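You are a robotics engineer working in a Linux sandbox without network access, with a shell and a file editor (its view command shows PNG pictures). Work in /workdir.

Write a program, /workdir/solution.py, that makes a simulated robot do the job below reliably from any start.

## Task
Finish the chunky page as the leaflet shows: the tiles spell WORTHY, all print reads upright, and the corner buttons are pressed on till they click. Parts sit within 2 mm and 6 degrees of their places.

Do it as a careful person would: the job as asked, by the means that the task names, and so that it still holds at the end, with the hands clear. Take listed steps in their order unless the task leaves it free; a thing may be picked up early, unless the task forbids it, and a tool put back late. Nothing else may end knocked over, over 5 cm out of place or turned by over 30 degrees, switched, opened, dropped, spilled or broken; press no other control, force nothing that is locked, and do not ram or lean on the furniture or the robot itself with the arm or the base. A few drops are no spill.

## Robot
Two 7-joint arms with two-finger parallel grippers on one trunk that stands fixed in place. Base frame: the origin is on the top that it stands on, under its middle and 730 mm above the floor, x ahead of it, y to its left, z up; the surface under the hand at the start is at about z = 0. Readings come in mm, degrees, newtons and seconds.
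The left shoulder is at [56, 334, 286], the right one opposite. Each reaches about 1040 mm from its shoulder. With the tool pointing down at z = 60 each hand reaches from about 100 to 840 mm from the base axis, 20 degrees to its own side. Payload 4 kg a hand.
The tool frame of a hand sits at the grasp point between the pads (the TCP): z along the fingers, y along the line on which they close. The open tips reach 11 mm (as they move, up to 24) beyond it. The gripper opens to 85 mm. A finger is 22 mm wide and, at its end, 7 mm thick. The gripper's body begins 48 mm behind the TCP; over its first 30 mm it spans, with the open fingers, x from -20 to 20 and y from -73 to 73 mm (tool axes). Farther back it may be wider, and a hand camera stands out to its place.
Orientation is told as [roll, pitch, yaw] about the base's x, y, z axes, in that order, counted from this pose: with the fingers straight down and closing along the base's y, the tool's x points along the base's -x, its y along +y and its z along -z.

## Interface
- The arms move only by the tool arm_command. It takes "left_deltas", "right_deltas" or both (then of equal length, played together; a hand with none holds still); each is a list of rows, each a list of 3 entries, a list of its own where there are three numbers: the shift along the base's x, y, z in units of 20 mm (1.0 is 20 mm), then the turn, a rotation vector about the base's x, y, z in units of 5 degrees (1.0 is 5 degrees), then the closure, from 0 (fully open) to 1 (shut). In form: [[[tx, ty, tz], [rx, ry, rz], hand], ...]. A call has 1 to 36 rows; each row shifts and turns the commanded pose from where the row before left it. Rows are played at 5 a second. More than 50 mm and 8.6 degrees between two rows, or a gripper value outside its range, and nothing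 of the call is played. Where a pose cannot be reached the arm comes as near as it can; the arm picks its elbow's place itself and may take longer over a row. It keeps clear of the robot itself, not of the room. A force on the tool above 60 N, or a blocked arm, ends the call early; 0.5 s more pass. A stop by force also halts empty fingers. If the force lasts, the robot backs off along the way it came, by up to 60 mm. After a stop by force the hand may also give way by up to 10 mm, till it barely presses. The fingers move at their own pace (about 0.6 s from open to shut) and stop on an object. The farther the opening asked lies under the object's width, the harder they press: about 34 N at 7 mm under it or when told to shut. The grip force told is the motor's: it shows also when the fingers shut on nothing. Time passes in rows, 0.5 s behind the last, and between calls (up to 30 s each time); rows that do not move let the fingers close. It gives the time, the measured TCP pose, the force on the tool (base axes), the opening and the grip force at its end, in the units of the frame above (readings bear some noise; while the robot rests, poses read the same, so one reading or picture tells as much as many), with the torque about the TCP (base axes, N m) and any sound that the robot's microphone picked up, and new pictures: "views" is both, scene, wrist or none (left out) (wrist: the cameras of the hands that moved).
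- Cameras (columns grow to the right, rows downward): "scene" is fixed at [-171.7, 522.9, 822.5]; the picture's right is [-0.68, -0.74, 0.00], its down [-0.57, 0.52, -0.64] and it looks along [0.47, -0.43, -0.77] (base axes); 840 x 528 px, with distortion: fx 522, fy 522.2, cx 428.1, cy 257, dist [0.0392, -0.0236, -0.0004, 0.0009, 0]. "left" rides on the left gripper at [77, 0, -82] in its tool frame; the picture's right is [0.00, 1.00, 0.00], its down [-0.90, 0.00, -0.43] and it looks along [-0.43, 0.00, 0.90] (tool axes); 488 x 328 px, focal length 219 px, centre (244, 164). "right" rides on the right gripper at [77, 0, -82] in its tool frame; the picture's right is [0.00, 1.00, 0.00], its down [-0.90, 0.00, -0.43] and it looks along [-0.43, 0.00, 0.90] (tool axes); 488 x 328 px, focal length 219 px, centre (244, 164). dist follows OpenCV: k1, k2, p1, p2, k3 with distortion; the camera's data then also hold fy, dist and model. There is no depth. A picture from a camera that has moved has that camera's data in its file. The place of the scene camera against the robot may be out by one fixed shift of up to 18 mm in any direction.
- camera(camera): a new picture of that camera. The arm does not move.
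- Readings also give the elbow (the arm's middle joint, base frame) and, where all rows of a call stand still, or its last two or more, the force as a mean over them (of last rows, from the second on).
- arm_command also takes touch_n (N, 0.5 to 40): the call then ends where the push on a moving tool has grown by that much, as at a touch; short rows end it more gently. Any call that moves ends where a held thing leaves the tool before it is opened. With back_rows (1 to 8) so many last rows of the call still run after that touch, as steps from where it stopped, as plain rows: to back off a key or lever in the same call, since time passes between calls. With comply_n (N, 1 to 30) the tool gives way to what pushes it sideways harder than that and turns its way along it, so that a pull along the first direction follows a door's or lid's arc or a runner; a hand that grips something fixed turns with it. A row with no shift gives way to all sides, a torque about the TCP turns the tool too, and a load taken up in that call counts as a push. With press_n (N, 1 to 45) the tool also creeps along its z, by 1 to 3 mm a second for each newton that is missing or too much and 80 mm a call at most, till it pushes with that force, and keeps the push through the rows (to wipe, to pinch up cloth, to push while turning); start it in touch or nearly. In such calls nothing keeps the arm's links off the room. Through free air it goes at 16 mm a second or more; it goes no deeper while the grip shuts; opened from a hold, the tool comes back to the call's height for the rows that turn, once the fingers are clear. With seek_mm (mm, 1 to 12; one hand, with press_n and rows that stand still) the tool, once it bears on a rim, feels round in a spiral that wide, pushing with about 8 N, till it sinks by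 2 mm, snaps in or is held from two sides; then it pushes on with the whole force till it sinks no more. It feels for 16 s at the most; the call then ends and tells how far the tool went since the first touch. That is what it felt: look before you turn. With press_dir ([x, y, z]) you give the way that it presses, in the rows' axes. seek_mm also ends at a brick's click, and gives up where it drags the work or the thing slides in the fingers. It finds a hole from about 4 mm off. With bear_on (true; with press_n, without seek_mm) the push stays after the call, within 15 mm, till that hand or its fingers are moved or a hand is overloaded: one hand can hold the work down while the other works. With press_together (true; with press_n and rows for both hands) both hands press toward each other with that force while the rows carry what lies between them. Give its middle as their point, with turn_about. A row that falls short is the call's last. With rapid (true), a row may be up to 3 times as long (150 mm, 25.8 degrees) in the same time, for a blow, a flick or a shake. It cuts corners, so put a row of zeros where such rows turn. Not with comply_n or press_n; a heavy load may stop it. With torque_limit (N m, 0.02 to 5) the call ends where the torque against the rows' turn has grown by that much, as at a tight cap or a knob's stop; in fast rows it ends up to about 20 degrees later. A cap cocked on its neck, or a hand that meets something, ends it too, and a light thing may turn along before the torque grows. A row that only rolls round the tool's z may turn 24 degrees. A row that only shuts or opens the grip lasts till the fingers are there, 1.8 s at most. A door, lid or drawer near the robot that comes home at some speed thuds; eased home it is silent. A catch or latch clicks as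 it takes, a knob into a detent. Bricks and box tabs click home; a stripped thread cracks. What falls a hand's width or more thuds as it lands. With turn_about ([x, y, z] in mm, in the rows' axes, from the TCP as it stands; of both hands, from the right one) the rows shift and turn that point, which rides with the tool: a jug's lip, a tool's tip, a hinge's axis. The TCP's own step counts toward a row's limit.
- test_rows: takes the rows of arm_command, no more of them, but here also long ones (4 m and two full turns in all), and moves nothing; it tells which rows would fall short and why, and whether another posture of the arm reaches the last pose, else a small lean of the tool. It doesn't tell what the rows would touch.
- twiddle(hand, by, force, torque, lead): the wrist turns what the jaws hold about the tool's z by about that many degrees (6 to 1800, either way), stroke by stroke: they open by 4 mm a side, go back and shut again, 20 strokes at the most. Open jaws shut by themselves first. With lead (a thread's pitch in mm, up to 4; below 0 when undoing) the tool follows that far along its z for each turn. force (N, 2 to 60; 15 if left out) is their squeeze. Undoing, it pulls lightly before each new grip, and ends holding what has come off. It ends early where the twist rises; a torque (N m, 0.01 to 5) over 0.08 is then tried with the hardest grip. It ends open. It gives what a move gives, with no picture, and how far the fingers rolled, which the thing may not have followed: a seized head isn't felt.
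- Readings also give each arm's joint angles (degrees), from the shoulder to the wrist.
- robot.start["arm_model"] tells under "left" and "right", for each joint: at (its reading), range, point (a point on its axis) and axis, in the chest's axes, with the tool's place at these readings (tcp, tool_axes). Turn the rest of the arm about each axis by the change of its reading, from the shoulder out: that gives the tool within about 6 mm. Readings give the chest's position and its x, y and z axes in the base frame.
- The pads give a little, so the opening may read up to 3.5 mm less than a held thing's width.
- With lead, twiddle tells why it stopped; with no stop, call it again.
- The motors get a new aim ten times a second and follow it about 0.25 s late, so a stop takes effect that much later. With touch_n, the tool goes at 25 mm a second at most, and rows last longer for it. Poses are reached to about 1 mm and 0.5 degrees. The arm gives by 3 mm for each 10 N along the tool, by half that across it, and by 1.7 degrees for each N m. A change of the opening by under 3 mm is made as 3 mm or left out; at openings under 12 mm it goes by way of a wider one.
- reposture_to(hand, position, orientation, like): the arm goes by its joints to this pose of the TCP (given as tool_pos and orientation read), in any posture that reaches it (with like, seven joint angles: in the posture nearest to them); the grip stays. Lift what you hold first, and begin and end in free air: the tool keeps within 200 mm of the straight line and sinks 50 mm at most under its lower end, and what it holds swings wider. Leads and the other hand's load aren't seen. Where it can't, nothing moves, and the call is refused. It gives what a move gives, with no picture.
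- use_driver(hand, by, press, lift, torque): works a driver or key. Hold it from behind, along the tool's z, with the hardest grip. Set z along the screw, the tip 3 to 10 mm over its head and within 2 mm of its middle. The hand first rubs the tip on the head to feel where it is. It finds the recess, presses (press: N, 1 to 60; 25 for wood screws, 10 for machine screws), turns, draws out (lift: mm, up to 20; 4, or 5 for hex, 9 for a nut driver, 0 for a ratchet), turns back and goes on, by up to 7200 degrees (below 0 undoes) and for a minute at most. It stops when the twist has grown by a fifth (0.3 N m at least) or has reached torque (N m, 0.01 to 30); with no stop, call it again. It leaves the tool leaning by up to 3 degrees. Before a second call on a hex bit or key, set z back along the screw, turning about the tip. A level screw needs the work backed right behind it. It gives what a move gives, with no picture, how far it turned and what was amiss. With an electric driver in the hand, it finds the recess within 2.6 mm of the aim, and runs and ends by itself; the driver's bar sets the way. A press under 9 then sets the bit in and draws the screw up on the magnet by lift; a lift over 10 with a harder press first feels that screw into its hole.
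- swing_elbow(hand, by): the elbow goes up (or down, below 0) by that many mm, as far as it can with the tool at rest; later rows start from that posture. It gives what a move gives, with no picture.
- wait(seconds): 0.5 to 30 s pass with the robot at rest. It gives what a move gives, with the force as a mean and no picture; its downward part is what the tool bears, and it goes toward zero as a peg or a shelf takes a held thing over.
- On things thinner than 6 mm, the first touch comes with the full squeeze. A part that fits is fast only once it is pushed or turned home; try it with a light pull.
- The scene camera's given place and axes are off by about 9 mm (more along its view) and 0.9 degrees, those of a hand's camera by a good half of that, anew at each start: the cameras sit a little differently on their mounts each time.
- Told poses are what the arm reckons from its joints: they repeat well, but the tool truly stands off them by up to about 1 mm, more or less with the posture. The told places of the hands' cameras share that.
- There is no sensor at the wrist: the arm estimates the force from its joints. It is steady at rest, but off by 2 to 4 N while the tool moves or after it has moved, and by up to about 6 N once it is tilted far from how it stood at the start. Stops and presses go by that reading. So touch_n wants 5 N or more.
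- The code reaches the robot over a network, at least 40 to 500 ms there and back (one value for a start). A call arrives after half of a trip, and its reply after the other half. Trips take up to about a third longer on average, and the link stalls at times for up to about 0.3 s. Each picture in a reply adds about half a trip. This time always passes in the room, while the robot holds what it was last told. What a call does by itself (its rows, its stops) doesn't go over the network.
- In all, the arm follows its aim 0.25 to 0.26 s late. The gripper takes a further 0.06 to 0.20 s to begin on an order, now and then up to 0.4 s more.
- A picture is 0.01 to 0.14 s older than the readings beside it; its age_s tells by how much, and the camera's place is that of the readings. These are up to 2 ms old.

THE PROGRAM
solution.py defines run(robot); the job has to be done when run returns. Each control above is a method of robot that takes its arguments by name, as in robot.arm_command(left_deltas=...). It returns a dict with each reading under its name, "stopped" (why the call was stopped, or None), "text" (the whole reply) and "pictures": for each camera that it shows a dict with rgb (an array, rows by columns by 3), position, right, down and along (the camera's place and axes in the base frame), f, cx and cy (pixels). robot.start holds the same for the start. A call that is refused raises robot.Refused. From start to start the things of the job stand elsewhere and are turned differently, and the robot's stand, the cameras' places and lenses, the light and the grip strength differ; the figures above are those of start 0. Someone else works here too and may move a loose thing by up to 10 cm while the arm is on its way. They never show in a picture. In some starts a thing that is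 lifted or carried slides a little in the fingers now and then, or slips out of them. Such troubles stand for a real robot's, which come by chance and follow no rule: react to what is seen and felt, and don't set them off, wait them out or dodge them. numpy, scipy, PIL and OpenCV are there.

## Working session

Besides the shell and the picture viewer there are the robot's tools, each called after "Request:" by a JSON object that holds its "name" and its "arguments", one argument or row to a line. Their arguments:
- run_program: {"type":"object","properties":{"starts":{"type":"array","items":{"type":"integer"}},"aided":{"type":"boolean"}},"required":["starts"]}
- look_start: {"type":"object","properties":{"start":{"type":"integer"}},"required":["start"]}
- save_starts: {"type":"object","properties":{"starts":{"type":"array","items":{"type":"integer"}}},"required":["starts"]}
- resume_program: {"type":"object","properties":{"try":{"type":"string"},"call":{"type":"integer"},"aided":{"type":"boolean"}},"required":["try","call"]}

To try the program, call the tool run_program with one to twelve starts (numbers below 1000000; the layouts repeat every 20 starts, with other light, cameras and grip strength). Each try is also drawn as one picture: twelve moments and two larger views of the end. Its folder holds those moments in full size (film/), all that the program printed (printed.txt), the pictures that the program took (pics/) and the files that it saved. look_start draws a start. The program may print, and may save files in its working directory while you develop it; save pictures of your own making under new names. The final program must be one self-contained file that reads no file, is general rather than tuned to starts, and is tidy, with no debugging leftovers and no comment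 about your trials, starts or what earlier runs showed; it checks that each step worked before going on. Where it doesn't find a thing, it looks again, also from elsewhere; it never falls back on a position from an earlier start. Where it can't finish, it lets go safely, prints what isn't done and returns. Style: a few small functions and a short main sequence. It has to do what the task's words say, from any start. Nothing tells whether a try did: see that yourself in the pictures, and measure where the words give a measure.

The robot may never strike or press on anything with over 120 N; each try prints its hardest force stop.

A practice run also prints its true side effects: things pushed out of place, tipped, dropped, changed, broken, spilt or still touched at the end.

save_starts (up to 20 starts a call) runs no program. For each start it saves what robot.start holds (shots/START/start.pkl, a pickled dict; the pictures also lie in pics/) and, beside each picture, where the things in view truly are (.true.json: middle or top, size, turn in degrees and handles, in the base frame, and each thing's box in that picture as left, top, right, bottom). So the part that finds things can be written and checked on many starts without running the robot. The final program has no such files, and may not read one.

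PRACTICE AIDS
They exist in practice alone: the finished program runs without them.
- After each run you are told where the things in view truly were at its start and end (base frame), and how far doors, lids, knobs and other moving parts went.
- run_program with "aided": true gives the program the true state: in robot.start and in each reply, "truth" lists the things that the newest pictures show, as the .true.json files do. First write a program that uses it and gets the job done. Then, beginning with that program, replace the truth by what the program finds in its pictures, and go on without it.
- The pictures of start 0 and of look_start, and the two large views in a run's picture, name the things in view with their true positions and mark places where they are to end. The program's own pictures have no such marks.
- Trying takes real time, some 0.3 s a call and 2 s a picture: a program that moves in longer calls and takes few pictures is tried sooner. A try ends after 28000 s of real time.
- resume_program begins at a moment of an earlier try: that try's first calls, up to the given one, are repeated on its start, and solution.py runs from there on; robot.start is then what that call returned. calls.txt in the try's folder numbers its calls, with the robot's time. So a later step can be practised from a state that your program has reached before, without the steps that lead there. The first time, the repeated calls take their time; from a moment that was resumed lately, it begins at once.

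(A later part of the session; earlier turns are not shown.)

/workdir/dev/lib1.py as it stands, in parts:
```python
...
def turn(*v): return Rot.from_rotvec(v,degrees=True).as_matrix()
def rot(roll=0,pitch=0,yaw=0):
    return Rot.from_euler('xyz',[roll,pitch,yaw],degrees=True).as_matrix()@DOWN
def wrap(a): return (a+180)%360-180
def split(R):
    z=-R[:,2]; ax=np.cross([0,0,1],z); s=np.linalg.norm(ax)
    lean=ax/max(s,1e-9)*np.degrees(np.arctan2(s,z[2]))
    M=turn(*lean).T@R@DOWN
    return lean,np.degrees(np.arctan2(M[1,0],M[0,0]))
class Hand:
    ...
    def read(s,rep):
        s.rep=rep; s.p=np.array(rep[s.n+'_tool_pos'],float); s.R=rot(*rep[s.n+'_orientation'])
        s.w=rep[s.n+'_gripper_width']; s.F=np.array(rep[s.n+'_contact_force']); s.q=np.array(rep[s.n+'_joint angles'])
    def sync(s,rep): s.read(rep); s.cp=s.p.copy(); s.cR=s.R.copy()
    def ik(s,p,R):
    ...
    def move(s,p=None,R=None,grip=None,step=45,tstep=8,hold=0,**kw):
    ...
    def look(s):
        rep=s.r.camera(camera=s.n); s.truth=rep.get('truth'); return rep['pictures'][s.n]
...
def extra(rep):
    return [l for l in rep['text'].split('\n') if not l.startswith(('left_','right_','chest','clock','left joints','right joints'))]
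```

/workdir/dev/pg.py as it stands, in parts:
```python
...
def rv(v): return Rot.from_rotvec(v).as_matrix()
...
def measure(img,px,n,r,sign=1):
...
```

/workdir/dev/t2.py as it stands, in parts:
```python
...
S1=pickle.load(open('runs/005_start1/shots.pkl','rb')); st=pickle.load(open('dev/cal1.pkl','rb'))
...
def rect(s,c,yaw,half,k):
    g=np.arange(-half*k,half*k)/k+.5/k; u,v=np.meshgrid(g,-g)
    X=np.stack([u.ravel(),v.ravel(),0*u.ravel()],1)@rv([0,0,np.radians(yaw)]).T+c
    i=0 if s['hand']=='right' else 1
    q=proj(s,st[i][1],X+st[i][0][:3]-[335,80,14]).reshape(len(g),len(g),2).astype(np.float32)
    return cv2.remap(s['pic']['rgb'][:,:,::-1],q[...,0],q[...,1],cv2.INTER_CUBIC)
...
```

Request:
{"name": "run_program", "arguments": {
  "starts": [1]
}}

```text
start 1: the program ran to its end; ended at 131 s after 257 calls; force stops 0; side effects: none; picture: runs/006_start1/film.png
truly, at the start (base frame, mm): pink letter tile middle [241.0, 475.0, 15.0], turned -118.0 degrees; orange letter tile middle [449.0, 222.0, 15.0], turned 135.0 degrees; yellow letter tile middle [385.0, 392.0, 15.0], turned 104.0 degrees; green letter tile middle [281.0, 275.0, 15.0], turned 152.0 degrees; teal letter tile middle [225.0, 302.0, 15.0], turned -117.0 degrees; blue letter tile middle [381.0, 351.0, 15.0], turned 110.0 degrees; verse plaque middle [440.0, 407.0, 15.0], turned -4.0 degrees; large chunky butterfly middle [457.0, -71.0, 16.0], turned 95.0 degrees; small chunky butterfly middle [379.0, -192.0, 16.0], turned 88.0 degrees; gold chunky butterfly middle [476.0, -175.0, 16.0], turned 136.0 degrees; corner button middle [355.0, -95.0, 13.0], turned -56.0 degrees; corner button middle [332.0, -246.0, 13.0], turned 97.0 degrees; corner button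 middle [240.0, -228.0, 13.0], turned -38.0 degrees; corner button middle [181.0, -129.0, 5.0], turned -56.0 degrees; chunky page middle [335.0, 80.0, 14.0], turned -90.0 degrees; blue project board middle [355.0, 80.0, 8.0], turned -90.0 degrees
truly, at the end (base frame, mm): pink letter tile middle [241.0, 475.0, 15.0], turned -118.0 degrees; orange letter tile middle [449.0, 222.0, 15.0], turned 135.0 degrees; yellow letter tile middle [385.0, 392.0, 15.0], turned 104.0 degrees; green letter tile middle [281.0, 275.0, 15.0], turned 152.0 degrees; teal letter tile middle [225.0, 302.0, 15.0], turned -117.0 degrees; blue letter tile middle [381.0, 351.0, 15.0], turned 110.0 degrees; verse plaque middle [440.0, 407.0, 15.0], turned -4.0 degrees; large chunky butterfly middle [457.0, -71.0, 16.0], turned 95.0 degrees; small chunky butterfly middle [379.0, -192.0, 16.0], turned 88.0 degrees; gold chunky butterfly middle [476.0, -175.0, 16.0], turned 136.0 degrees; corner button middle [355.0, -95.0, 13.0], turned -56.0 degrees; corner button middle [332.0, -246.0, 13.0], turned 97.0 degrees; corner button middle [240.0, -228.0, 13.0], turned -38.0 degrees; corner button middle [181.0, -129.0, 5.0], turned -56.0 degrees; chunky page middle [335.0, 80.0, 14.0], turned -90.0 degrees; blue project board middle [355.0, 80.0, 8.0], turned -90.0 degrees
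]
L (158, 325) 35 ['OK', "7the robot's body", 'OK', "7the robot's body", 'OK']
L (158, 325) 50 ['OK', 'OK', 'OK', 'OK', 'OK']
L (182, 429) 0 ['5joint 4 ', '5joint 4 ', '5joint 4 ', '5joint 4 ', '5joint 4 ']
L (182, 429) 20 ['OK', 'OK', 'OK', 'OK', 'OK']
L (182, 429) 35 ['OK', 'OK', 'OK', 'OK', 'OK']
L (182, 429) 50 ['OK', 'OK', 'OK', 'OK', 'OK']
L (140, 74) 0 ['OK', 'OK', 'OK', 'OK', 'OK']
L (140, 74) 20 ['OK', 'OK', 'OK', 'OK', 'OK']
L (140, 74) 35 ['OK', 'OK', 'OK', 'OK', 'OK']
L (140, 74) 50 ['OK', 'OK', 'OK', 'OK', 'OK']
rep 299.5 560.1 249.3 -44 7 1 110 -0 63 95 [] 32.2
rep 300.1 0.7 199.8 53 20 -1 103 0 57 36 [] 38.0
R (21, 93) [0, 1, 0] 0 ["6the robot's body", "7the robot's body", 'OK', "7the robot's body", 'OK']
R (21, 93) [0, 1, 0] 25 ['OK', "7the robot's body", 'OK', "7the robot's body", 'OK']
R (21, 93) [1, 0, 0] 25 ["6the robot's body", "5the robot's body", "5the robot's body", "6the robot's body", "6the robot's body"]
R (56, 60) [0, 1, 0] 0 ["7the robot's body", "7the robot's body", "7the robot's body", "7the robot's body", "6the robot's body"]
R (56, 60) [0, 1, 0] 25 ['OK', "7the robot's body", "7the robot's body", "7the robot's body", "7the robot's body"]
R (56, 60) [1, 0, 0] 25 ["7the robot's body", "6the robot's body", "6the robot's body", "7the robot's body", "6the robot's body"]
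R (39, 223) [0, 1, 0] 0 ['6the other arm*', "6the robot's body", '5the other arm', "6the robot's body", 'OK']
R (39, 223) [0, 1, 0] 25 ['OK', "6the robot's body", "6the robot's body", "6the robot's body", 'OK']
R (39, 223) [1, 0, 0] 25 ['OK', 'OK', 'OK', 'OK', 'OK']
R (84, 214) [0, 1, 0] 0 ['OK', "6the robot's body", '6the other arm', "6the robot's body", 'OK']
R (84, 214) [0, 1, 0] 25 ['OK', "7the robot's body", 'OK', "7the robot's body", 'OK']
R (84, 214) [1, 0, 0] 25 ['OK', 'OK', 'OK', 'OK', 'OK']
R (158, 325) [0, 1, 0] 0 ['6the other arm', '5the other arm', "6the robot's body", "6the robot's body", "6the robot's body"]
R (158, 325) [0, 1, 0] 25 ["7the robot's body", "7the robot's body", "7the robot's body", 'OK', "7the robot's body"]
R (158, 325) [1, 0, 0] 25 ["6the robot's body", "7the robot's body", "6the robot's body", "7the robot's body", "7the robot's body"]
R (182, 429) [0, 1, 0] 0 ['5the other arm', '6joint 4 ', '6joint 4 ', '6joint 4 ', '6joint 4 ']
R (182, 429) [0, 1, 0] 25 ['5joint 4 ', '5joint 4 ', '5joint 4 ', '5joint 4 ', '5joint 4 ']
R (182, 429) [1, 0, 0] 25 ['6the other arm', '5the other arm', "6the robot's body*", 'OK', "6the robot's body*"]
```

```bash
cd /workdir; head -42 runs/006_start1/printed.txt
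```

```text
l 380 330 250 | -2.1 -0.7 0.4 | 0.1 0.1 -0.1 | w 85.2 F 1.1 0.5 0.6 | q -8 6 -9 112 1 63 89 | ik -0 6 0 112 0 62 90 
swing 378.2 329.7 250.3 -8 6 -9 112 1 63 89 ['left hand out of reach, approached as far as the arm can: row 1'] 1.0999999999999996
rep 379.9 -330.5 229.7 0 7 1 114 -0 58 91 [] 11.7
rep 380.1 -49.6 100.0 39 31 -2 107 2 42 108 [] 2.7
roll 380.0 -49.7 100.4 83 48 69 109 -52 62 -22 []
roll 380.0 -50.0 100.0 72 38 47 109 -36 50 53 []
swing 380.4 -50.1 100.1 55 32 20 108 -15 43 33 ['right hand out of reach, approached as far as the arm can: row 1'] 1.8999999999999986
round 2.8000000000000003 2.5 0.1 -0.1
round 9.8 11.3 0.5 -0.1
round 16.8 17.8 -0.6 0.3
updown -0.3 0.9 0.7
updown -0.1 0.6 0.7
updown 0.0 -0.1 0.2
updown 0.3 0.0 0.2
updown 0.0 0.2 0.3
updown 0.3 0.2 -0.1
updown 0.0 0.4 0.5
updown -0.3 0.3 0.5
turn -0.7 0.7 -0.8 71 41 50 104 -39 53 -63
turn -0.5 0.4 0.2 51 34 18 103 -14 45 35
turn -0.4 0.2 -0.1 71 41 50 104 -39 54 -63
turn -0.1 0.1 -0.3 50 34 18 103 -14 45 35
rep 380.0 -330.2 230.5 -0 7 0 114 -0 58 91 [] 3.7
every row is in reach
rep 299.9 249.9 200.0 2 2 -17 127 1 51 71 [] 67.6
L (21, 93) 0 ['OK', "7the robot's body", "7the robot's body", "7the robot's body", 'OK']
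L (21, 93) 20 ["6the robot's body", "6the robot's body", "6the robot's body", "6the robot's body", "6the robot's body"]
L (21, 93) 35 ["6the robot's body", "5the robot's body", "6the robot's body", "6the robot's body", "6the robot's body"]
L (21, 93) 50 ["5the robot's body", "5the robot's body", "5the robot's body", "5the robot's body", "5the robot's body"]
L (56, 60) 0 ["6the robot's body", "7the robot's body", "7the robot's body", "7the robot's body", 'OK']
L (56, 60) 20 ["6the robot's body", "6the robot's body", "6the robot's body", "7the robot's body", "7the robot's body"]
L (56, 60) 35 ["6the robot's body", "6the robot's body", "6the robot's body", "7the robot's body", "6the robot's body"]
L (56, 60) 50 ["6the robot's body", '6the other arm', "6the robot's body", '6the other arm', "6the robot's body"]
L (39, 223) 0 ['3joint 4 ', '3joint 4 ', '3joint 4 ', '3joint 4 ', '3joint 4 ']
L (39, 223) 20 ['7joint 4 ', '7joint 4 ', '7joint 4 ', '7joint 4 ', '7joint 4, 7 ']
L (39, 223) 35 ['OK', 'OK', 'OK', "6the robot's body*", "6the robot's body*"]
L (39, 223) 50 ["6the robot's body", "6the robot's body", "6the robot's body", "6the robot's body", "6the robot's body"]
L (84, 214) 0 ['4joint 4 ', '4joint 4 ', '4joint 4 ', '4joint 4 ', '4joint 4 ']
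L (84, 214) 20 ['7joint 4 ', '7joint 4 ', '7joint 4 ', '7joint 4 ', '7joint 4, 7 ']
L (84, 214) 35 ['OK', 'OK', 'OK', 'OK', 'OK']
L (84, 214) 50 ['OK', 'OK', 'OK', 'OK', 'OK']
L (158, 325) 0 ['4joint 4 ', '4joint 4 ', '4joint 4 ', '4joint 4 ', '4joint 4 ']
```

```bash
cd /workdir; cat >> dev/lib1.py <<'E'
def tip(w): return 24.2-57.15+np.sqrt(57.15**2-(w/2-5.2)**2)
def closure(w): return float(np.clip(1-w/85,0,1))
def rep_to(h,p,yaw):
    R=rot(0,0,yaw)
    rep=h.r.reposture_to(hand=h.n,position=[float(x) for x in p],orientation=[0,0,float(wrap(yaw))],like=h.ik(np.array(p,float),R).tolist()); h.sync(rep)
    if rep['stopped']: print('reposture',rep['stopped'])
def best_yaw(h,p,yaws):
    return min(yaws,key=lambda y:abs(h.ik(np.array(p,float),rot(0,0,y))[6]))
E
cat dev/lib1.py > solution.py; cat >> solution.py <<'E'
def run(robot):
    L=Hand(robot,'left'); Rr=Hand(robot,'right')
    f=lambda v,k=1:' '.join(f'{x:.{k}f}' for x in v)
    shots=[]
    def snap(h,tag):
        pic=h.look(); shots.append(dict(tag=tag,hand=h.n,p=h.p,R=h.R,pic=pic,w=h.w,q=h.q,truth=h.truth))
    def find(h,n,near):
        c=[t for t in h.truth if t['name']==n]
        return min(c,key=lambda t:np.linalg.norm(np.array(t['centre'])-near))
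    def say(h,tag,rep):
        h.read(rep); print(' ',tag,f(h.p),'w',h.w,'F',f(h.F),rep['stopped'],[x for x in extra(rep) if 'so far' not in x])
    L.verbose=Rr.verbose=False
    rep_to(L,[330,450,230],90); rep_to(Rr,[380,-330,230],-90)
    P=np.array([335,80,14.])
    T={t['name']:t for t in robot.start['truth'][::-1]}
    jobs=[(L,'orange letter tile',(-34,58.8,0),90,22,14,8),(L,'yellow letter tile',(-11.3,58.8,0),90,22,14,8),(L,'verse plaque',(24,-13,-4),0,54,13,7),
          (Rr,'large chunky butterfly',(-38,11,20),90,38,15,5),(Rr,'small chunky butterfly',(-36,-47,-20),90,28,15,5),(Rr,'gold chunky butterfly',(12,-78,10),90,33,15,5),(Rr,'corner button',(58,89,0),0,18,10.5,6)]
    for h,n,(u,v,a),gy,w,ht,depth in jobs:
        print(n)
        if n.startswith('large'): rep_to(L,[330,450,230],90)
        c=np.array(T[n]['centre']); goal=P+[v,-u,0]
        rep_to(h,[c[0],c[1],130],-90*h.side); snap(h,'top '+n); t=find(h,n,c); c=np.array(t['centre'])
        opts=[gy,gy+180]
        g=min(opts,key=lambda g:max(abs(h.ik(c,rot(0,0,t['yaw']+90+g))[6]),abs(h.ik(goal,rot(0,0,a+g))[6])))
        z=8+ht-depth+tip(w)
        rep_to(h,[c[0],c[1],100],t['yaw']+90+g); h.move([c[0],c[1],z+25],grip=closure(w+14),hold=2); snap(h,'pre '+n)
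        h.move([c[0],c[1],z],step=10); rep=h.move(grip=1.,hold=2); say(h,'grip',rep); snap(h,'grip '+n)
        h.move([c[0],c[1],z+40]); rep_to(h,h.p,a+g)
        h.move([goal[0],goal[1],z+40]); h.move([goal[0],goal[1],z+6+(4 if 'button' not in n else 9)],hold=1); snap(h,'hover '+n); say(h,'hover',h.rep)
        rep=h.move([goal[0],goal[1],z-2],step=2,touch_n=6); say(h,f'touch z0={z:.1f}',rep); snap(h,'touch '+n)
        rep=robot.arm_command(**{h.n+'_deltas':[[[0,0,0],[0,0,0],1.]]*3},press_n=10 if 'button' not in n else 35,seek_mm=4); h.sync(rep); say(h,'seek',rep); print('  t',rep['clock']); snap(h,'seek '+n)
        h.move(grip=closure(h.w+8),hold=2); h.move(h.p+[0,0,40]); snap(h,'done '+n); print('  ',{k:v for k,v in find(h,n,goal).items() if k!='box'},goal)
        h.move(h.p+[0,0,60])
    h.move([400,50,60],grip=1.,hold=3)
    for p in ([420,80],[400,-60]):
        h.move(p+[55]); rep=h.move(p+[25],step=2,touch_n=6); say(h,'touch',rep); h.move(p+[60])
    pickle.dump(shots,open('shots.pkl','wb'))
E
```

```text
(no output)
```

Request:
{"name": "run_program", "arguments": {
  "starts": [1],
  "aided": true
}}

```text
start 1: the program ran to its end; ended at 402 s after 157 calls; force stops 0; side effects: cp large broken; cp small broken; cp gold broken; picture: runs/007_start1/film.png
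truly, at the start (base frame, mm): pink letter tile middle [241.0, 475.0, 15.0], turned -118.0 degrees; orange letter tile middle [449.0, 222.0, 15.0], turned 135.0 degrees; yellow letter tile middle [385.0, 392.0, 15.0], turned 104.0 degrees; green letter tile middle [281.0, 275.0, 15.0], turned 152.0 degrees; teal letter tile middle [225.0, 302.0, 15.0], turned -117.0 degrees; blue letter tile middle [381.0, 351.0, 15.0], turned 110.0 degrees; verse plaque middle [440.0, 407.0, 15.0], turned -4.0 degrees; large chunky butterfly middle [457.0, -71.0, 16.0], turned 95.0 degrees; small chunky butterfly middle [379.0, -192.0, 16.0], turned 88.0 degrees; gold chunky butterfly middle [476.0, -175.0, 16.0], turned 136.0 degrees; corner button middle [355.0, -95.0, 13.0], turned -56.0 degrees; corner button middle [332.0, -246.0, 13.0], turned 97.0 degrees; corner button middle [240.0, -228.0, 13.0], turned -38.0 degrees; corner button middle [181.0, -129.0, 5.0], turned -56.0 degrees; chunky page middle [335.0, 80.0, 14.0], turned -90.0 degrees; blue project board middle [355.0, 80.0, 8.0], turned -90.0 degrees
truly, at the end (base frame, mm): pink letter tile middle [241.0, 475.0, 15.0], turned -118.0 degrees; orange letter tile middle [394.0, 115.0, 17.0], turned -89.0 degrees; yellow letter tile middle [395.0, 92.0, 17.0], turned -89.0 degrees; green letter tile middle [281.0, 275.0, 15.0], turned 152.0 degrees; teal letter tile middle [225.0, 302.0, 15.0], turned -117.0 degrees; blue letter tile middle [381.0, 351.0, 15.0], turned 110.0 degrees; verse plaque middle [323.0, 56.0, 17.0], turned -93.0 degrees; large chunky butterfly middle [348.0, 119.0, 18.0], turned -66.0 degrees; small chunky butterfly middle [289.0, 115.0, 18.0], turned -110.0 degrees; gold chunky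 butterfly middle [260.0, 67.0, 18.0], turned -79.0 degrees; corner button middle [425.0, 23.0, 21.0], turned -90.0 degrees; corner button middle [332.0, -246.0, 13.0], turned 97.0 degrees; corner button middle [240.0, -228.0, 13.0], turned -38.0 degrees; corner button middle [181.0, -129.0, 5.0], turned -56.0 degrees; blue project board middle [355.0, 80.0, 8.0], turned -90.0 degrees; chunky page middle [335.0, 80.0, 14.0], turned -89.0 degrees
butterfly', 'centre': [289.0, 116.0, 18.0], 'size': [40.0, 28.0, 15.0], 'yaw': -110.0, 'tilt': 0, 'foot_top_z': [10.0, 25.0]} [288. 116.  14.]
gold chunky butterfly
  grip 475.7 -175.3 41.9 w 28.4 F -0.9 2.3 -1.2 None ['heard: crack']
  hover 257.5 67.6 51.8 w 28.4 F -0.8 1.7 -2.5 None []
  touch z0=41.1 257.6 68.2 43.9 w 28.4 F -0.5 1.6 -0.4 stopped in row 6 (right hand): the force on the tool changed by as much as was asked; the commanded pose now lies on the row's line, as far along as the tool got ["stopped in row 6 (right hand): the force on the tool changed by as much as was asked; the commanded pose now lies on the row's line, as far along as the tool got"]
  seek 259.9 69.2 43.9 w 26.8 F -1.3 4.5 5.3 None ['the right tool went since the first touch: [2.2, 1.3, 0.0]']
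  t 342.3
   {'name': 'gold chunky butterfly', 'centre': [259.0, 69.0, 18.0], 'size': [46.0, 33.0, 15.0], 'yaw': -80.0, 'tilt': 0, 'foot_top_z': [10.0, 25.0]} [257.  68.  14.]
corner button
  grip 355.2 -94.7 36.2 w 18.0 F -0.9 3.6 -1.3 None []
  hover 424.2 21.5 51.4 w 18.0 F 0.7 2.8 -2.6 None []
  touch z0=36.6 424.2 22.1 43.6 w 18.0 F -0.8 2.8 0.4 stopped in row 6 (right hand): the force on the tool changed by as much as was asked; the commanded pose now lies on the row's line, as far along as the tool got ["stopped in row 6 (right hand): the force on the tool changed by as much as was asked; the commanded pose now lies on the row's line, as far along as the tool got"]
  seek 425.4 22.4 43.5 w 18.0 F 0.1 6.7 3.8 None ['the right tool went since the first touch: [1.0, 0.4, 0.0]']
  t 385.1
   {'name': 'corner button', 'centre': [425.0, 23.0, 21.0], 'size': [18.0, 18.0, 10.0], 'yaw': -90.0, 'tilt': 0, 'foot_top_z': [15.0, 26.0]} [424.  22.  14.]
  touch 420.3 80.2 38.6 w 0.0 F -0.6 1.9 -1.1 stopped in row 10 (right hand): the force on the tool changed by as much as was asked; the commanded pose now lies on the row's line, as far along as the tool got ["stopped in row 10 (right hand): the force on the tool changed by as much as was asked; the commanded pose now lies on the row's line, as far along as the tool got"]
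  touch 399.6 -60.6 32.6 w 0.0 F -1.2 1.7 -0.7 stopped in row 14 (right hand): the force on the tool changed by as much as was asked; the commanded pose now lies on the row's line, as far along as the tool got ["stopped in row 14 (right hand): the force on the tool changed by as much as was asked; the commanded pose now lies on the row's line, as far along as the tool got"]
```

```bash
cd /workdir; head -28 runs/007_start1/printed.txt | cut -c1-400
```

```text
orange letter tile
  grip 448.5 221.8 38.1 w 22.0 F 0.7 0.5 2.8 None []
  hover 393.2 113.7 47.6 w 22.0 F -0.2 -0.1 1.5 None []
  touch z0=37.9 394.1 113.7 40.1 w 22.0 F -0.6 0.2 2.3 stopped in row 6 (left hand): the force on the tool changed by as much as was asked; the commanded pose now lies on the row's line, as far along as the tool got ["stopped in row 6 (left hand): the force on the tool changed by as much as was asked; the commanded pose now lies on the row's line, as far along as the tool got"]
  seek 394.9 115.4 40.0 w 22.0 F -0.4 -1.1 0.3 stopped in row 3 (left hand): it sank and bears again, or is held from two sides; the commanded pose is now the measured one ['the left tool went since the first touch: [0.7, 1.9, 0.2]', 'stopped in row 3 (left hand): it sank and bears again, or is held from two sides; the commanded pose is now the measured one']
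  t 49.9
   {'name': 'orange letter tile', 'centre': [395.0, 115.0, 17.0], 'size': [19.0, 22.0, 14.0], 'yaw': -90.0, 'tilt': 0, 'foot_top_z': [10.0, 24.0]} [393.8 114.   14. ]
yellow letter tile
  grip 384.9 392.3 39.8 w 22.0 F -0.6 -0.7 5.9 None []
  hover 393.7 90.9 48.9 w 22.0 F -0.7 0.3 0.9 None []
  touch z0=37.9 394.3 91.1 47.6 w 22.0 F -1.0 0.5 2.2 stopped in row 3 (left hand): the force on the tool changed by as much as was asked; the commanded pose now lies on the row's line, as far along as the tool got ["stopped in row 3 (left hand): the force on the tool changed by as much as was asked; the commanded pose now lies on the row's line, as far along as the tool got"]
  seek 396.5 92.2 44.0 w 22.0 F -2.1 -0.5 1.3 stopped in row 3 (left hand): it sank and bears again, or is held from two sides; the commanded pose is now the measured one ['the left tool went since the first touch: [2.1, 1.0, -3.3]', 'stopped in row 3 (left hand): it sank and bears again, or is held from two sides; the commanded pose is now the measured one']
  t 110.6
   {'name': 'yellow letter tile', 'centre': [396.0, 92.0, 17.0], 'size': [19.0, 22.0, 14.0], 'yaw': -90.0, 'tilt': 0, 'foot_top_z': [10.0, 24.0]} [393.8  91.3  14. ]
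verse plaque
  grip 439.8 406.2 33.6 w 54.0 F -0.5 0.1 1.5 None []
  hover 322.0 56.9 43.7 w 54.0 F 0.4 0.2 1.1 None []
  touch z0=33.9 322.3 56.3 35.5 w 54.0 F 0.0 1.0 3.4 stopped in row 6 (left hand): the force on the tool changed by as much as was asked; the commanded pose now lies on the row's line, as far along as the tool got ["stopped in row 6 (left hand): the force on the tool changed by as much as was asked; the commanded pose now lies on the row's line, as far along as the tool got"]
  seek 321.6 56.1 35.0 w 54.0 F -0.6 3.0 10.3 None ['the left tool went since the first touch: [-0.6, -0.1, -0.6]']
  t 164.7
   {'name': 'verse plaque', 'centre': [322.0, 56.0, 17.0], 'size': [54.0, 72.0, 13.0], 'yaw': -94.0, 'tilt': 0, 'foot_top_z': [10.0, 23.0]} [322.  56.  14.]
large chunky butterfly
  grip 456.9 -70.7 40.8 w 32.8 F 0.5 3.2 -0.5 None ['heard: crack']
  hover 346.1 118.1 50.4 w 32.8 F 0.2 3.0 -3.5 None []
  touch z0=40.5 346.1 118.5 46.0 w 32.8 F 0.4 2.1 -0.7 stopped in row 5 (right hand): the force on the tool changed by as much as was asked; the commanded pose now lies on the row's line, as far along as the tool got ["stopped in row 5 (right hand): the force on the tool changed by as much as was asked; the commanded pose now lies on the row's line, as far along as the tool got"]
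  seek 348.3 117.7 43.3 w 31.2 F 4.8 -0.1 5.9 None ['the right tool went since the first touch: [2.1, -0.4, -2.8]']
  t 231.1
   {'name': 'large chunky butterfly', 'centre': [349.0, 118.0, 18.0], 'size': [53.0, 38.0, 15.0], 'yaw': -67.0, 'tilt': 0, 'foot_top_z': [10.0, 25.0]} [346. 118.  14.]
```

```bash
cd /workdir; grep -A2 '^small' runs/007_start1/printed.txt | cut -c1-100; python3 -c "
import pickle,cv2,numpy as np
S=pickle.load(open('runs/007_start1/shots.pkl','rb'))
ims=[cv2.resize(cv2.rotate(s['pic']['rgb'][150:328,124:364,::-1],cv2.ROTATE_180),None,fx=2,fy=2,interpolation=cv2.INTER_CUBIC) for s in S if s['tag'].split()[0] in('hover','done') and 'orange' not in s['tag']]
cv2.imwrite('dev/a.png',np.vstack([np.hstack(ims[4*i:4*i+4]) for i in range(3)]))
"
cat dev/lib1.py > solution.py; cat >> solution.py <<'E'
def run(robot):
    L=Hand(robot,'left'); h=Hand(robot,'right')
    f=lambda v,k=1:' '.join(f'{x:.{k}f}' for x in v)
    def find(n):
        h.look(); return [t for t in h.truth if t['name']==n][0]
    h.verbose=False
    rep_to(h,[380,-330,230],-90)
    T={t['name']:t for t in robot.start['truth'][::-1]}
    for n,gy,w,off in (('large chunky butterfly',90,33.,0),('small chunky butterfly',90,27.,0),('gold chunky butterfly',0,46.,11.)):
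        c=np.array(T[n]['centre']); rep_to(h,[c[0],c[1],130],-90); t=find(n); c=np.array(t['centre'])
        c=c+turn(0,0,t['yaw'])@[0,off,0]
        g=best_yaw(h,c,[t['yaw']+90+gy,t['yaw']+270+gy]); z=18+tip(w)
        rep_to(h,[c[0],c[1],100],g); h.move([c[0],c[1],z+25],grip=closure(w+14),hold=2); h.move([c[0],c[1],z],step=10)
        out=[]
        for d in (2,1.5,1,.5,0,-.5,-1,-1.5,-2,-2.5,-3,-4,-5,-6,-7,-9):
            rep=h.move(grip=closure(w+d),hold=2); out.append(f"{w+d}:{h.w}/{rep['right_finger_force']}"+('CRACK' if 'crack' in rep['text'] else ''))
            h.move(grip=closure(w+7),hold=1)
            if 'crack' in rep['text']: break
        print(n,' '.join(out)); h.move(h.p+[0,0,70])
E
```

```text
small chunky butterfly
  grip 379.0 -192.5 41.6 w 23.6 F -0.7 2.9 -0.5 None ['heard: crack']
  hover 288.1 115.8 51.3 w 23.2 F -1.1 3.0 -2.3 None []
```

View /workdir/dev/a.png

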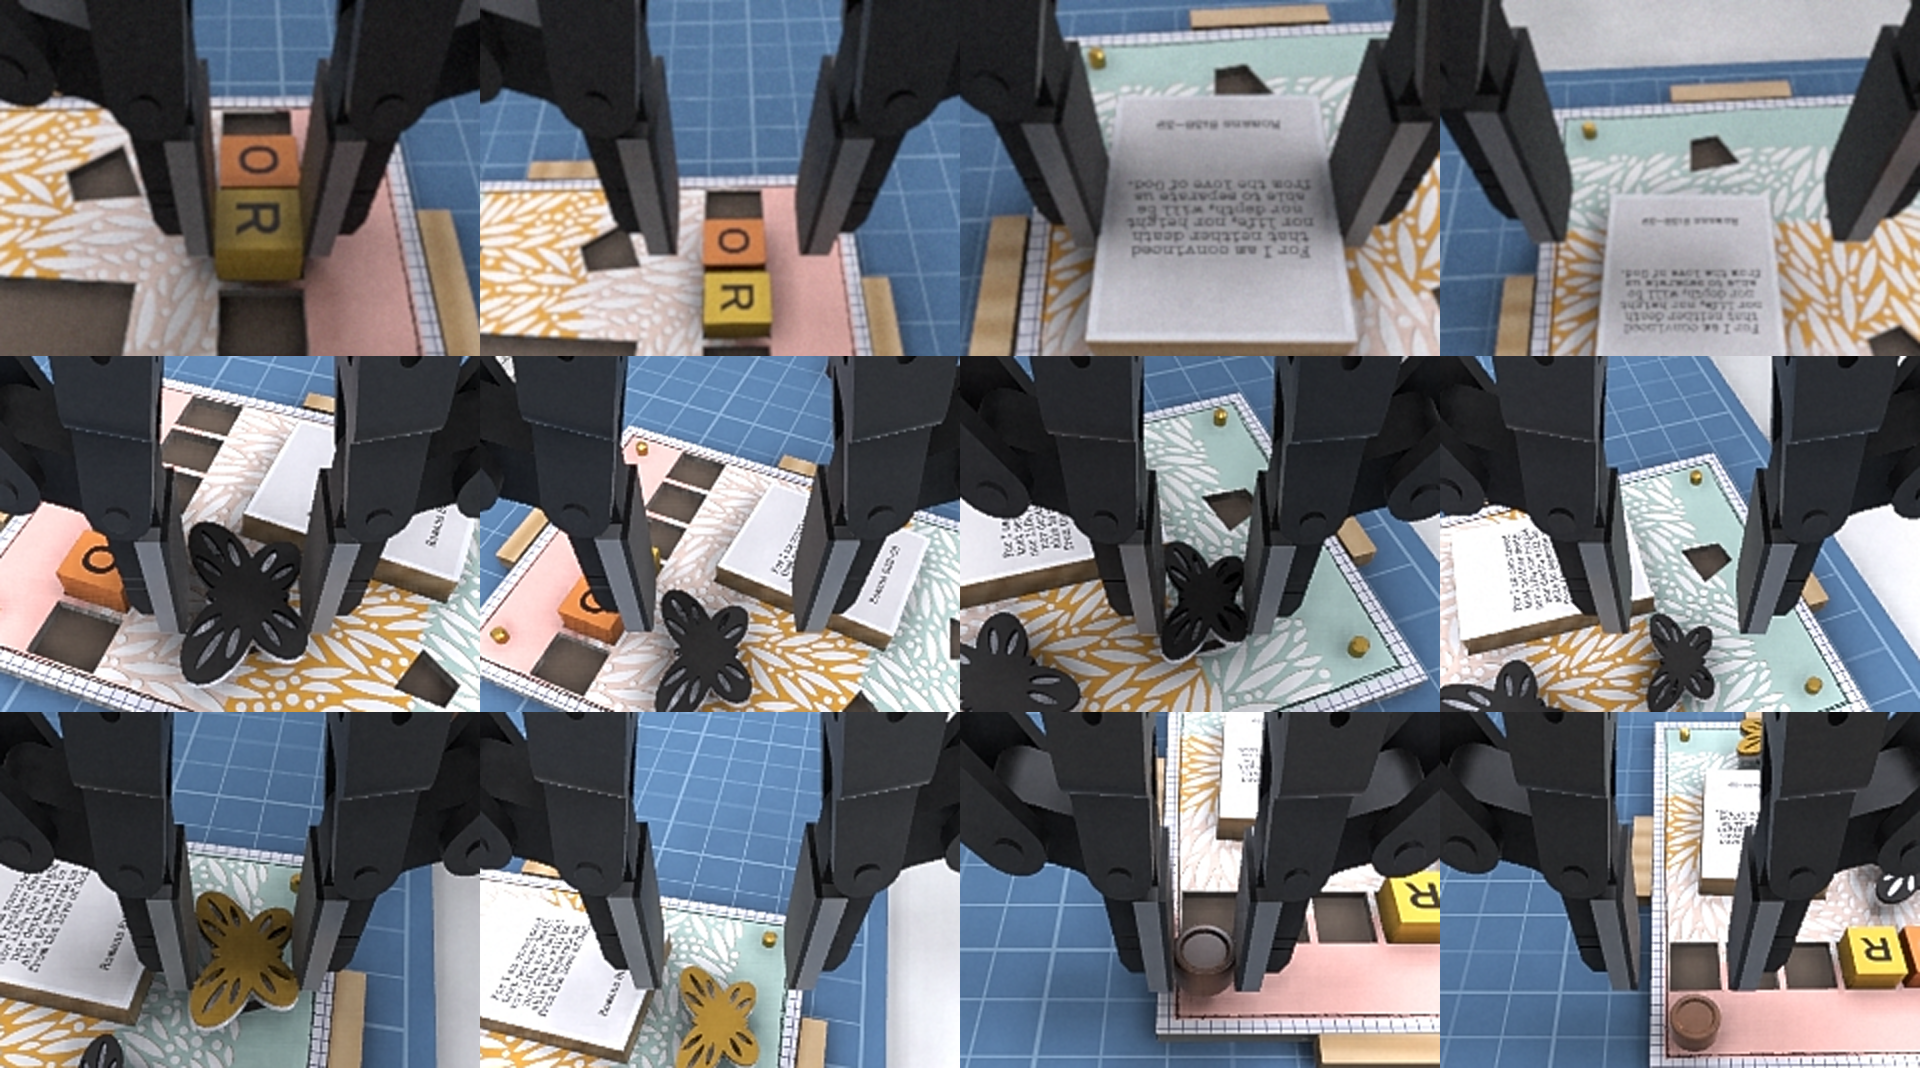

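Request:
{"name": "run_program", "arguments": {
  "starts": [1,13,27],
  "aided": true
}}

```text
start 1: the program ran to its end; ended at 165 s after 109 calls; force stops 0; side effects: cp large broken; picture: runs/008_start1/film.png
truly, at the start (base frame, mm): pink letter tile middle [241.0, 475.0, 15.0], turned -118.0 degrees; orange letter tile middle [449.0, 222.0, 15.0], turned 135.0 degrees; yellow letter tile middle [385.0, 392.0, 15.0], turned 104.0 degrees; green letter tile middle [281.0, 275.0, 15.0], turned 152.0 degrees; teal letter tile middle [225.0, 302.0, 15.0], turned -117.0 degrees; blue letter tile middle [381.0, 351.0, 15.0], turned 110.0 degrees; verse plaque middle [440.0, 407.0, 15.0], turned -4.0 degrees; large chunky butterfly middle [457.0, -71.0, 16.0], turned 95.0 degrees; small chunky butterfly middle [379.0, -192.0, 16.0], turned 88.0 degrees; gold chunky butterfly middle [476.0, -175.0, 16.0], turned 136.0 degrees; corner button middle [355.0, -95.0, 13.0], turned -56.0 degrees; corner button middle [332.0, -246.0, 13.0], turned 97.0 degrees; corner button middle [240.0, -228.0, 13.0], turned -38.0 degrees; corner button middle [181.0, -129.0, 5.0], turned -56.0 degrees; chunky page middle [335.0, 80.0, 14.0], turned -90.0 degrees; blue project board middle [355.0, 80.0, 8.0], turned -90.0 degrees
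truly, at the end (base frame, mm): pink letter tile middle [241.0, 475.0, 15.0], turned -118.0 degrees; orange letter tile middle [449.0, 222.0, 15.0], turned 135.0 degrees; yellow letter tile middle [385.0, 392.0, 15.0], turned 104.0 degrees; green letter tile middle [281.0, 275.0, 15.0], turned 152.0 degrees; teal letter tile middle [225.0, 302.0, 15.0], turned -117.0 degrees; blue letter tile middle [381.0, 351.0, 15.0], turned 110.0 degrees; verse plaque middle [440.0, 407.0, 15.0], turned -4.0 degrees; large chunky butterfly middle [456.0, -70.0, 16.0], turned 95.0 degrees; small chunky butterfly middle [379.0, -193.0, 16.0], turned 88.0 degrees; gold chunky butterfly middle [477.0, -174.0, 16.0], turned 136.0 degrees; corner button middle [355.0, -95.0, 13.0], turned -56.0 degrees; corner button middle [332.0, -246.0, 13.0], turned 97.0 degrees; corner button middle [240.0, -228.0, 13.0], turned -38.0 degrees; corner button middle [181.0, -129.0, 5.0], turned -56.0 degrees; blue ribbon reel middle [345.0, -415.0, 9.0], turned -90.0 degrees; page leaflet middle [627.0, 80.0, 133.0], turned -90.0 degrees
large chunky butterfly 35.0:38.0/12.1 34.5:37.6/15.2 34.0:37.6/19.2 33.5:37.6/19.2 33.0:37.6/23.8 32.5:37.6/23.4 32.0:36.8/21.5 31.5:36.8/23.6 31.0:36.4/23.0 30.5:36.0/23.8 30.0:35.6/23.9 29.0:35.2/25.7 28.0:33.2/23.9CRACK
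small chunky butterfly 29.0:29.6/0.0 28.5:28.4/0.1 28.0:28.4/0.1 27.5:28.4/3.1 27.0:28.4/3.5 26.5:28.0/7.7 26.0:28.0/8.2 25.5:28.0/11.2 25.0:28.0/15.7 24.5:28.0/15.9 24.0:28.0/19.4 23.0:28.0/23.7 22.0:27.6/23.2 21.0:26.8/25.1 20.0:26.4/30.1 18.0:24.8/36.0
gold chunky butterfly 48.0:48.0/0.0 47.5:48.0/0.1 47.0:47.2/0.1 46.5:47.2/0.0 46.0:46.0/0.0 45.5:46.0/0.0 45.0:45.6/0.9 44.5:45.2/2.9 44.0:45.2/3.4 43.5:44.0/0.1 43.0:44.0/3.2 42.0:44.0/6.4 41.0:43.6/10.9 40.0:43.6/15.8 39.0:43.2/19.3 37.0:43.2/28.0

start 13: the program ran to its end; ended at 159 s after 113 calls; force stops 0; side effects: cp large broken; picture: runs/008_start13/film.png
truly, at the start (base frame, mm): pink letter tile middle [178.0, 283.0, 10.0], turned 143.0 degrees; orange letter tile middle [407.0, 235.0, 15.0], turned 40.0 degrees; yellow letter tile middle [392.0, 292.0, 15.0], turned -117.0 degrees; green letter tile middle [223.0, 134.0, 15.0], turned 102.0 degrees; teal letter tile middle [239.0, 426.0, 15.0], turned 77.0 degrees; blue letter tile middle [332.0, 318.0, 15.0], turned -129.0 degrees; verse plaque middle [411.0, 426.0, 15.0], turned 98.0 degrees; large chunky butterfly middle [396.0, -103.0, 16.0], turned -141.0 degrees; small chunky butterfly middle [423.0, -325.0, 16.0], turned -170.0 degrees; gold chunky butterfly middle [469.0, -219.0, 16.0], turned -11.0 degrees; corner button middle [463.0, -69.0, 13.0], turned 76.0 degrees; corner button middle [341.0, -229.0, 13.0], turned 135.0 degrees; corner button middle [302.0, -365.0, 13.0], turned 129.0 degrees; corner button middle [271.0, -121.0, 13.0], turned -145.0 degrees; page leaflet middle [627.0, 30.0, 133.0], turned -90.0 degrees; shut green tin middle [357.0, 525.0, 11.0], turned -85.0 degrees
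truly, at the end (base frame, mm): pink letter tile middle [178.0, 283.0, 10.0], turned 143.0 degrees; orange letter tile middle [407.0, 235.0, 15.0], turned 40.0 degrees; yellow letter tile middle [392.0, 292.0, 15.0], turned -117.0 degrees; green letter tile middle [223.0, 134.0, 15.0], turned 102.0 degrees; teal letter tile middle [239.0, 426.0, 15.0], turned 77.0 degrees; blue letter tile middle [332.0, 318.0, 15.0], turned -129.0 degrees; verse plaque middle [411.0, 426.0, 15.0], turned 98.0 degrees; large chunky butterfly middle [396.0, -102.0, 16.0], turned -141.0 degrees; small chunky butterfly middle [423.0, -324.0, 16.0], turned -170.0 degrees; gold chunky butterfly middle [469.0, -219.0, 16.0], turned -11.0 degrees; corner button middle [463.0, -69.0, 13.0], turned 76.0 degrees; corner button middle [341.0, -229.0, 13.0], turned 135.0 degrees; corner button middle [302.0, -365.0, 13.0], turned 129.0 degrees; corner button middle [271.0, -121.0, 13.0], turned -145.0 degrees; page leaflet middle [627.0, 30.0, 133.0], turned -90.0 degrees; blue project board middle [355.0, 30.0, 8.0], turned -90.0 degrees
large chunky butterfly 35.0:38.0/8.8 34.5:38.0/10.4 34.0:37.6/13.7 33.5:38.0/15.1 33.0:37.6/18.3 32.5:37.6/17.7 32.0:37.6/21.8 31.5:37.6/22.1 31.0:37.2/21.7 30.5:36.8/21.1 30.0:36.4/21.6 29.0:35.6/21.0 28.0:35.2/27.3 27.0:34.8/29.7 26.0:33.6/34.2CRACK
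small chunky butterfly 29.0:28.8/0.0 28.5:28.8/0.1 28.0:28.4/1.8 27.5:28.4/2.9 27.0:28.4/3.6 26.5:28.0/6.7 26.0:28.0/7.1 25.5:28.0/7.0 25.0:28.0/10.3 24.5:28.0/11.1 24.0:28.0/14.5 23.0:28.0/18.1 22.0:27.6/21.2 21.0:27.2/21.3 20.0:26.4/20.4 18.0:25.2/27.5
gold chunky butterfly 48.0:48.4/0.1 47.5:47.6/0.0 47.0:47.6/0.0 46.5:46.4/0.1 46.0:46.4/0.1 45.5:45.6/0.1 45.0:45.2/2.2 44.5:45.6/0.6 44.0:45.2/2.3 43.5:43.2/0.1 43.0:43.2/0.0 42.0:42.8/1.4 41.0:42.4/5.0 40.0:42.4/7.3 39.0:42.4/10.4 37.0:42.0/17.1

start 27: the program ran to its end; ended at 161 s after 107 calls; force stops 0; side effects: cp large broken; cp small broken; picture: runs/008_start27/film.png
truly, at the start (base frame, mm): pink letter tile middle [258.0, 252.0, 15.0], turned -155.0 degrees; orange letter tile middle [440.0, -103.0, 15.0], turned -167.0 degrees; yellow letter tile middle [391.0, 227.0, 15.0], turned -146.0 degrees; green letter tile middle [126.0, -120.0, 7.0], turned 12.0 degrees; teal letter tile middle [233.0, 174.0, 15.0], turned 0.0 degrees; blue letter tile middle [349.0, 244.0, 15.0], turned 100.0 degrees; verse plaque middle [323.0, 366.0, 15.0], turned -91.0 degrees; large chunky butterfly middle [437.0, -32.0, 16.0], turned -106.0 degrees; small chunky butterfly middle [346.0, -288.0, 16.0], turned 61.0 degrees; gold chunky butterfly middle [455.0, -287.0, 16.0], turned -155.0 degrees; corner button middle [437.0, -155.0, 13.0], turned 166.0 degrees; corner button middle [323.0, -386.0, 13.0], turned 115.0 degrees; corner button middle [56.0, 60.0, 5.0], turned -130.0 degrees; corner button middle [132.0, -245.0, 5.0], turned 91.0 degrees; page leaflet middle [577.0, -20.0, 133.0], turned -90.0 degrees; blue project board middle [305.0, -20.0, 8.0], turned -90.0 degrees
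truly, at the end (base frame, mm): pink letter tile middle [258.0, 252.0, 15.0], turned -155.0 degrees; orange letter tile middle [440.0, -103.0, 15.0], turned -167.0 degrees; yellow letter tile middle [391.0, 227.0, 15.0], turned -146.0 degrees; green letter tile middle [126.0, -120.0, 7.0], turned 12.0 degrees; teal letter tile middle [233.0, 174.0, 15.0], turned 0.0 degrees; blue letter tile middle [349.0, 244.0, 15.0], turned 100.0 degrees; verse plaque middle [323.0, 366.0, 15.0], turned -91.0 degrees; large chunky butterfly middle [435.0, -32.0, 16.0], turned -106.0 degrees; small chunky butterfly middle [346.0, -287.0, 16.0], turned 61.0 degrees; gold chunky butterfly middle [455.0, -287.0, 16.0], turned -157.0 degrees; corner button middle [437.0, -155.0, 13.0], turned 166.0 degrees; corner button middle [323.0, -386.0, 13.0], turned 115.0 degrees; corner button middle [56.0, 60.0, 5.0], turned -130.0 degrees; corner button middle [132.0, -245.0, 5.0], turned 91.0 degrees; blue ribbon reel middle [295.0, -515.0, 9.0], turned -90.0 degrees; page leaflet middle [577.0, -20.0, 133.0], turned -90.0 degrees
large chunky butterfly 35.0:37.6/13.0 34.5:37.6/17.2 34.0:37.6/19.7 33.5:37.6/23.4 33.0:37.6/21.5 32.5:36.8/22.2 32.0:36.8/22.1 31.5:36.4/23.1 31.0:35.6/21.1 30.5:35.2/22.7 30.0:35.2/28.5 29.0:34.4/23.5CRACK
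small chunky butterfly 29.0:29.6/0.1 28.5:28.4/0.1 28.0:28.4/0.1 27.5:28.4/2.9 27.0:30.4/2.6 26.5:27.2/0.7 26.0:26.8/2.7 25.5:26.8/4.9 25.0:26.8/6.9 24.5:26.8/10.5 24.0:26.8/14.0 23.0:26.4/19.7 22.0:26.4/21.4 21.0:26.0/22.4 20.0:25.2/32.9 18.0:24.4/33.0CRACK
gold chunky butterfly 48.0:48.4/0.0 47.5:47.2/0.1 47.0:47.2/0.1 46.5:46.4/0.2 46.0:46.4/0.1 45.5:45.6/0.0 45.0:45.6/0.6 44.5:45.2/2.8 44.0:46.8/0.1 43.5:43.6/0.0 43.0:43.2/2.0 42.0:43.2/3.2 41.0:43.2/5.9 40.0:42.8/12.1 39.0:42.8/17.9 37.0:42.0/20.9
```

```bash
cd /workdir; ls -l --time-style=full-iso runs/008_start*/printed.txt runs/008_start1/solution.py | cut -c30-; cat > dev/t3.py <<'E'
import sys; sys.path.insert(0,'dev')
from t2 import *
from scipy.ndimage import map_coordinates, gaussian_filter
# butterfly outline from the near-vertical views
def ell(c,a,b,ang,t):
    ang=np.radians(ang); return np.array(c)+np.stack([a*np.cos(t),b*np.sin(t)],1)@np.array([[np.cos(ang),np.sin(ang)],[-np.sin(ang),np.cos(ang)]])
def sd(P,e):
    ang=np.radians(e[4]); Q=(P-e[:2])@np.array([[np.cos(ang),-np.sin(ang)],[np.sin(ang),np.cos(ang)]])
    k=np.linalg.norm(Q/e[2:4],axis=1); return k*(k-1)/np.linalg.norm(Q/e[2:4]**2,axis=1)
for n,sc in (('large chunky butterfly',1),('small chunky butterfly',.75),('gold chunky butterfly',.87)):
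  t=T[n]; c=np.array(t['centre']); c[2]=23
  for s in [s for s in S1 if s['tag']==n][::2]:
    im=(rect(s,c,t['yaw'],32,8)/255.)**2.2
    g=gaussian_filter(im[...,0] if 'gold' not in n else im[...,0]-im[...,2],1.5)
    ins=np.median(g[246:266,246:266]); 
    out=cv2.dilate(g,np.ones((15,15))); 
    m=(g<(ins+np.minimum(out,np.median(g)*1.3))/2)&(g<np.median(g)*.75) if 'gold' not in n else (g<(ins+np.median(g)*.8)/2)
    _,lab=cv2.connectedComponents(m.astype(np.uint8)); cs,hi=cv2.findContours((lab==lab[256,256]).astype(np.uint8),cv2.RETR_CCOMP,cv2.CHAIN_APPROX_NONE)
    big=max(cs,key=len)[:,0].astype(float)
    tan=np.roll(big,-6,0)-np.roll(big,6,0); nn=tan[:,::-1]*[-1,1]; nn/=np.linalg.norm(nn,axis=1,keepdims=True)
    d,b=measure(gaussian_filter(g,2.5).astype(np.float32),big,nn,6); big=big+d[:,None]*nn
    P=(big+.5-256)/8*[1,-1]
    def res(x):
        Q=(P-x[:2])@rv([0,0,x[2]])[:2,:2]; Q=np.c_[abs(Q[:,0]),Q[:,1]]
        return np.min([sd(Q,x[3:8]),sd(Q,x[8:13]),sd(Q,np.array([0,0,x[13],x[14],0]))],0)
    x0=np.r_[0,-.5,0,13.5*sc,8*sc,15*sc,8.5*sc,38,9.5*sc,-8.5*sc,11*sc,7.5*sc,-45,2.8*sc,13*sc]
    o=least_squares(res,x0,loss='soft_l1',f_scale=.1); x=o.x; tt=np.linspace(0,6.3,2000)
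    A=np.vstack([ell(x[3:5],*x[5:8],tt),ell(x[8:10],*x[10:13],tt)]); span=2*A[:,0].max()
    k=np.array([span]*4+[1]+[span]*4+[1]+[span]*2)
    np.set_printoptions(precision=3,suppress=True,linewidth=200)
    print(n[:5],x[3:]/k,'span %.2f top %.2f bot %.2f rms %.2f'%(span,A[:,1].max(),A[:,1].min(),np.median(abs(o.fun))))
    if sc==1:
        for cc in cs:
            if 40<len(cc)<400:
                (u,v),(a,b),an=cv2.fitEllipse(cc); q=((np.array([u,v])+.5-256)/8*[1,-1]-x[:2])@rv([0,0,x[2]])[:2,:2]
                if q[0]>0: print('    slot',q/span,np.round([b/16/span,a/16/span,90-an],3))
E
python3 dev/t3.py
```

```text
 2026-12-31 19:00:00.624043079 +0000 runs/008_start1/printed.txt
 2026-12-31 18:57:21.938415848 +0000 runs/008_start1/solution.py
 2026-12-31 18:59:58.435345493 +0000 runs/008_start13/printed.txt
 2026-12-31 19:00:04.666477000 +0000 runs/008_start27/printed.txt
large [  0.156   0.081   0.332   0.162  41.994   0.307  -0.168   0.068   0.211 -64.491   0.064   0.218] span 61.70 top 20.60 bot -17.14 rms 0.46
    slot [ 0.23  -0.201] [ 0.059  0.058 82.078]
    slot [ 0.128 -0.175] [  0.07    0.023 -54.119]
    slot [ 0.19  -0.107] [  0.075   0.023 -31.089]
    slot [ 0.258 -0.024] [ 0.046  0.033 84.762]
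    slot [0.239 0.08 ] [ 0.082  0.026 16.599]
    slot [0.271 0.189] [ 0.116  0.026 34.019]
    slot [0.344 0.197] [ 0.081  0.046 59.061]
    slot [0.16  0.211] [ 0.09   0.025 52.586]
    slot [0.285 0.273] [ 0.083  0.031 19.988]
large [  0.236   0.157   0.301   0.168  35.132   0.16   -0.13    0.248   0.15  -47.75    0.064   0.249] span 53.18 top 20.11 bot -18.07 rms 0.07
    slot [ 0.15  -0.214] [  0.075   0.027 -54.689]
    slot [ 0.223 -0.134] [  0.076   0.026 -30.078]
    slot [ 0.298 -0.03 ] [ 0.041  0.036 43.518]
    slot [ 0.124 -0.003] [  0.022   0.01  -69.746]
    slot [0.276 0.087] [ 0.094  0.026 17.119]
    slot [0.149 0.114] [ 0.039  0.021 16.556]
    slot [0.309 0.211] [ 0.137  0.026 34.614]
    slot [0.183 0.237] [ 0.104  0.029 52.183]
small [  0.234   0.148   0.302   0.168  34.809   0.198  -0.175   0.204   0.154 -34.791   0.049   0.261] span 39.23 top 14.47 bot -13.61 rms 0.12
small [  0.239   0.183   0.297   0.171  35.25    0.178  -0.12    0.224   0.153 -48.302   0.032   0.299] span 39.03 top 15.78 bot -12.31 rms 0.12
gold  [  0.242   0.161   0.293   0.167  35.076   0.181  -0.159   0.213   0.142 -45.309   0.059   0.246] span 45.11 top 17.06 bot -15.36 rms 0.03
gold  [  0.242   0.163   0.293   0.167  35.094   0.178  -0.157   0.217   0.142 -44.87    0.058   0.245] span 44.97 top 17.05 bot -15.27 rms 0.04
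```

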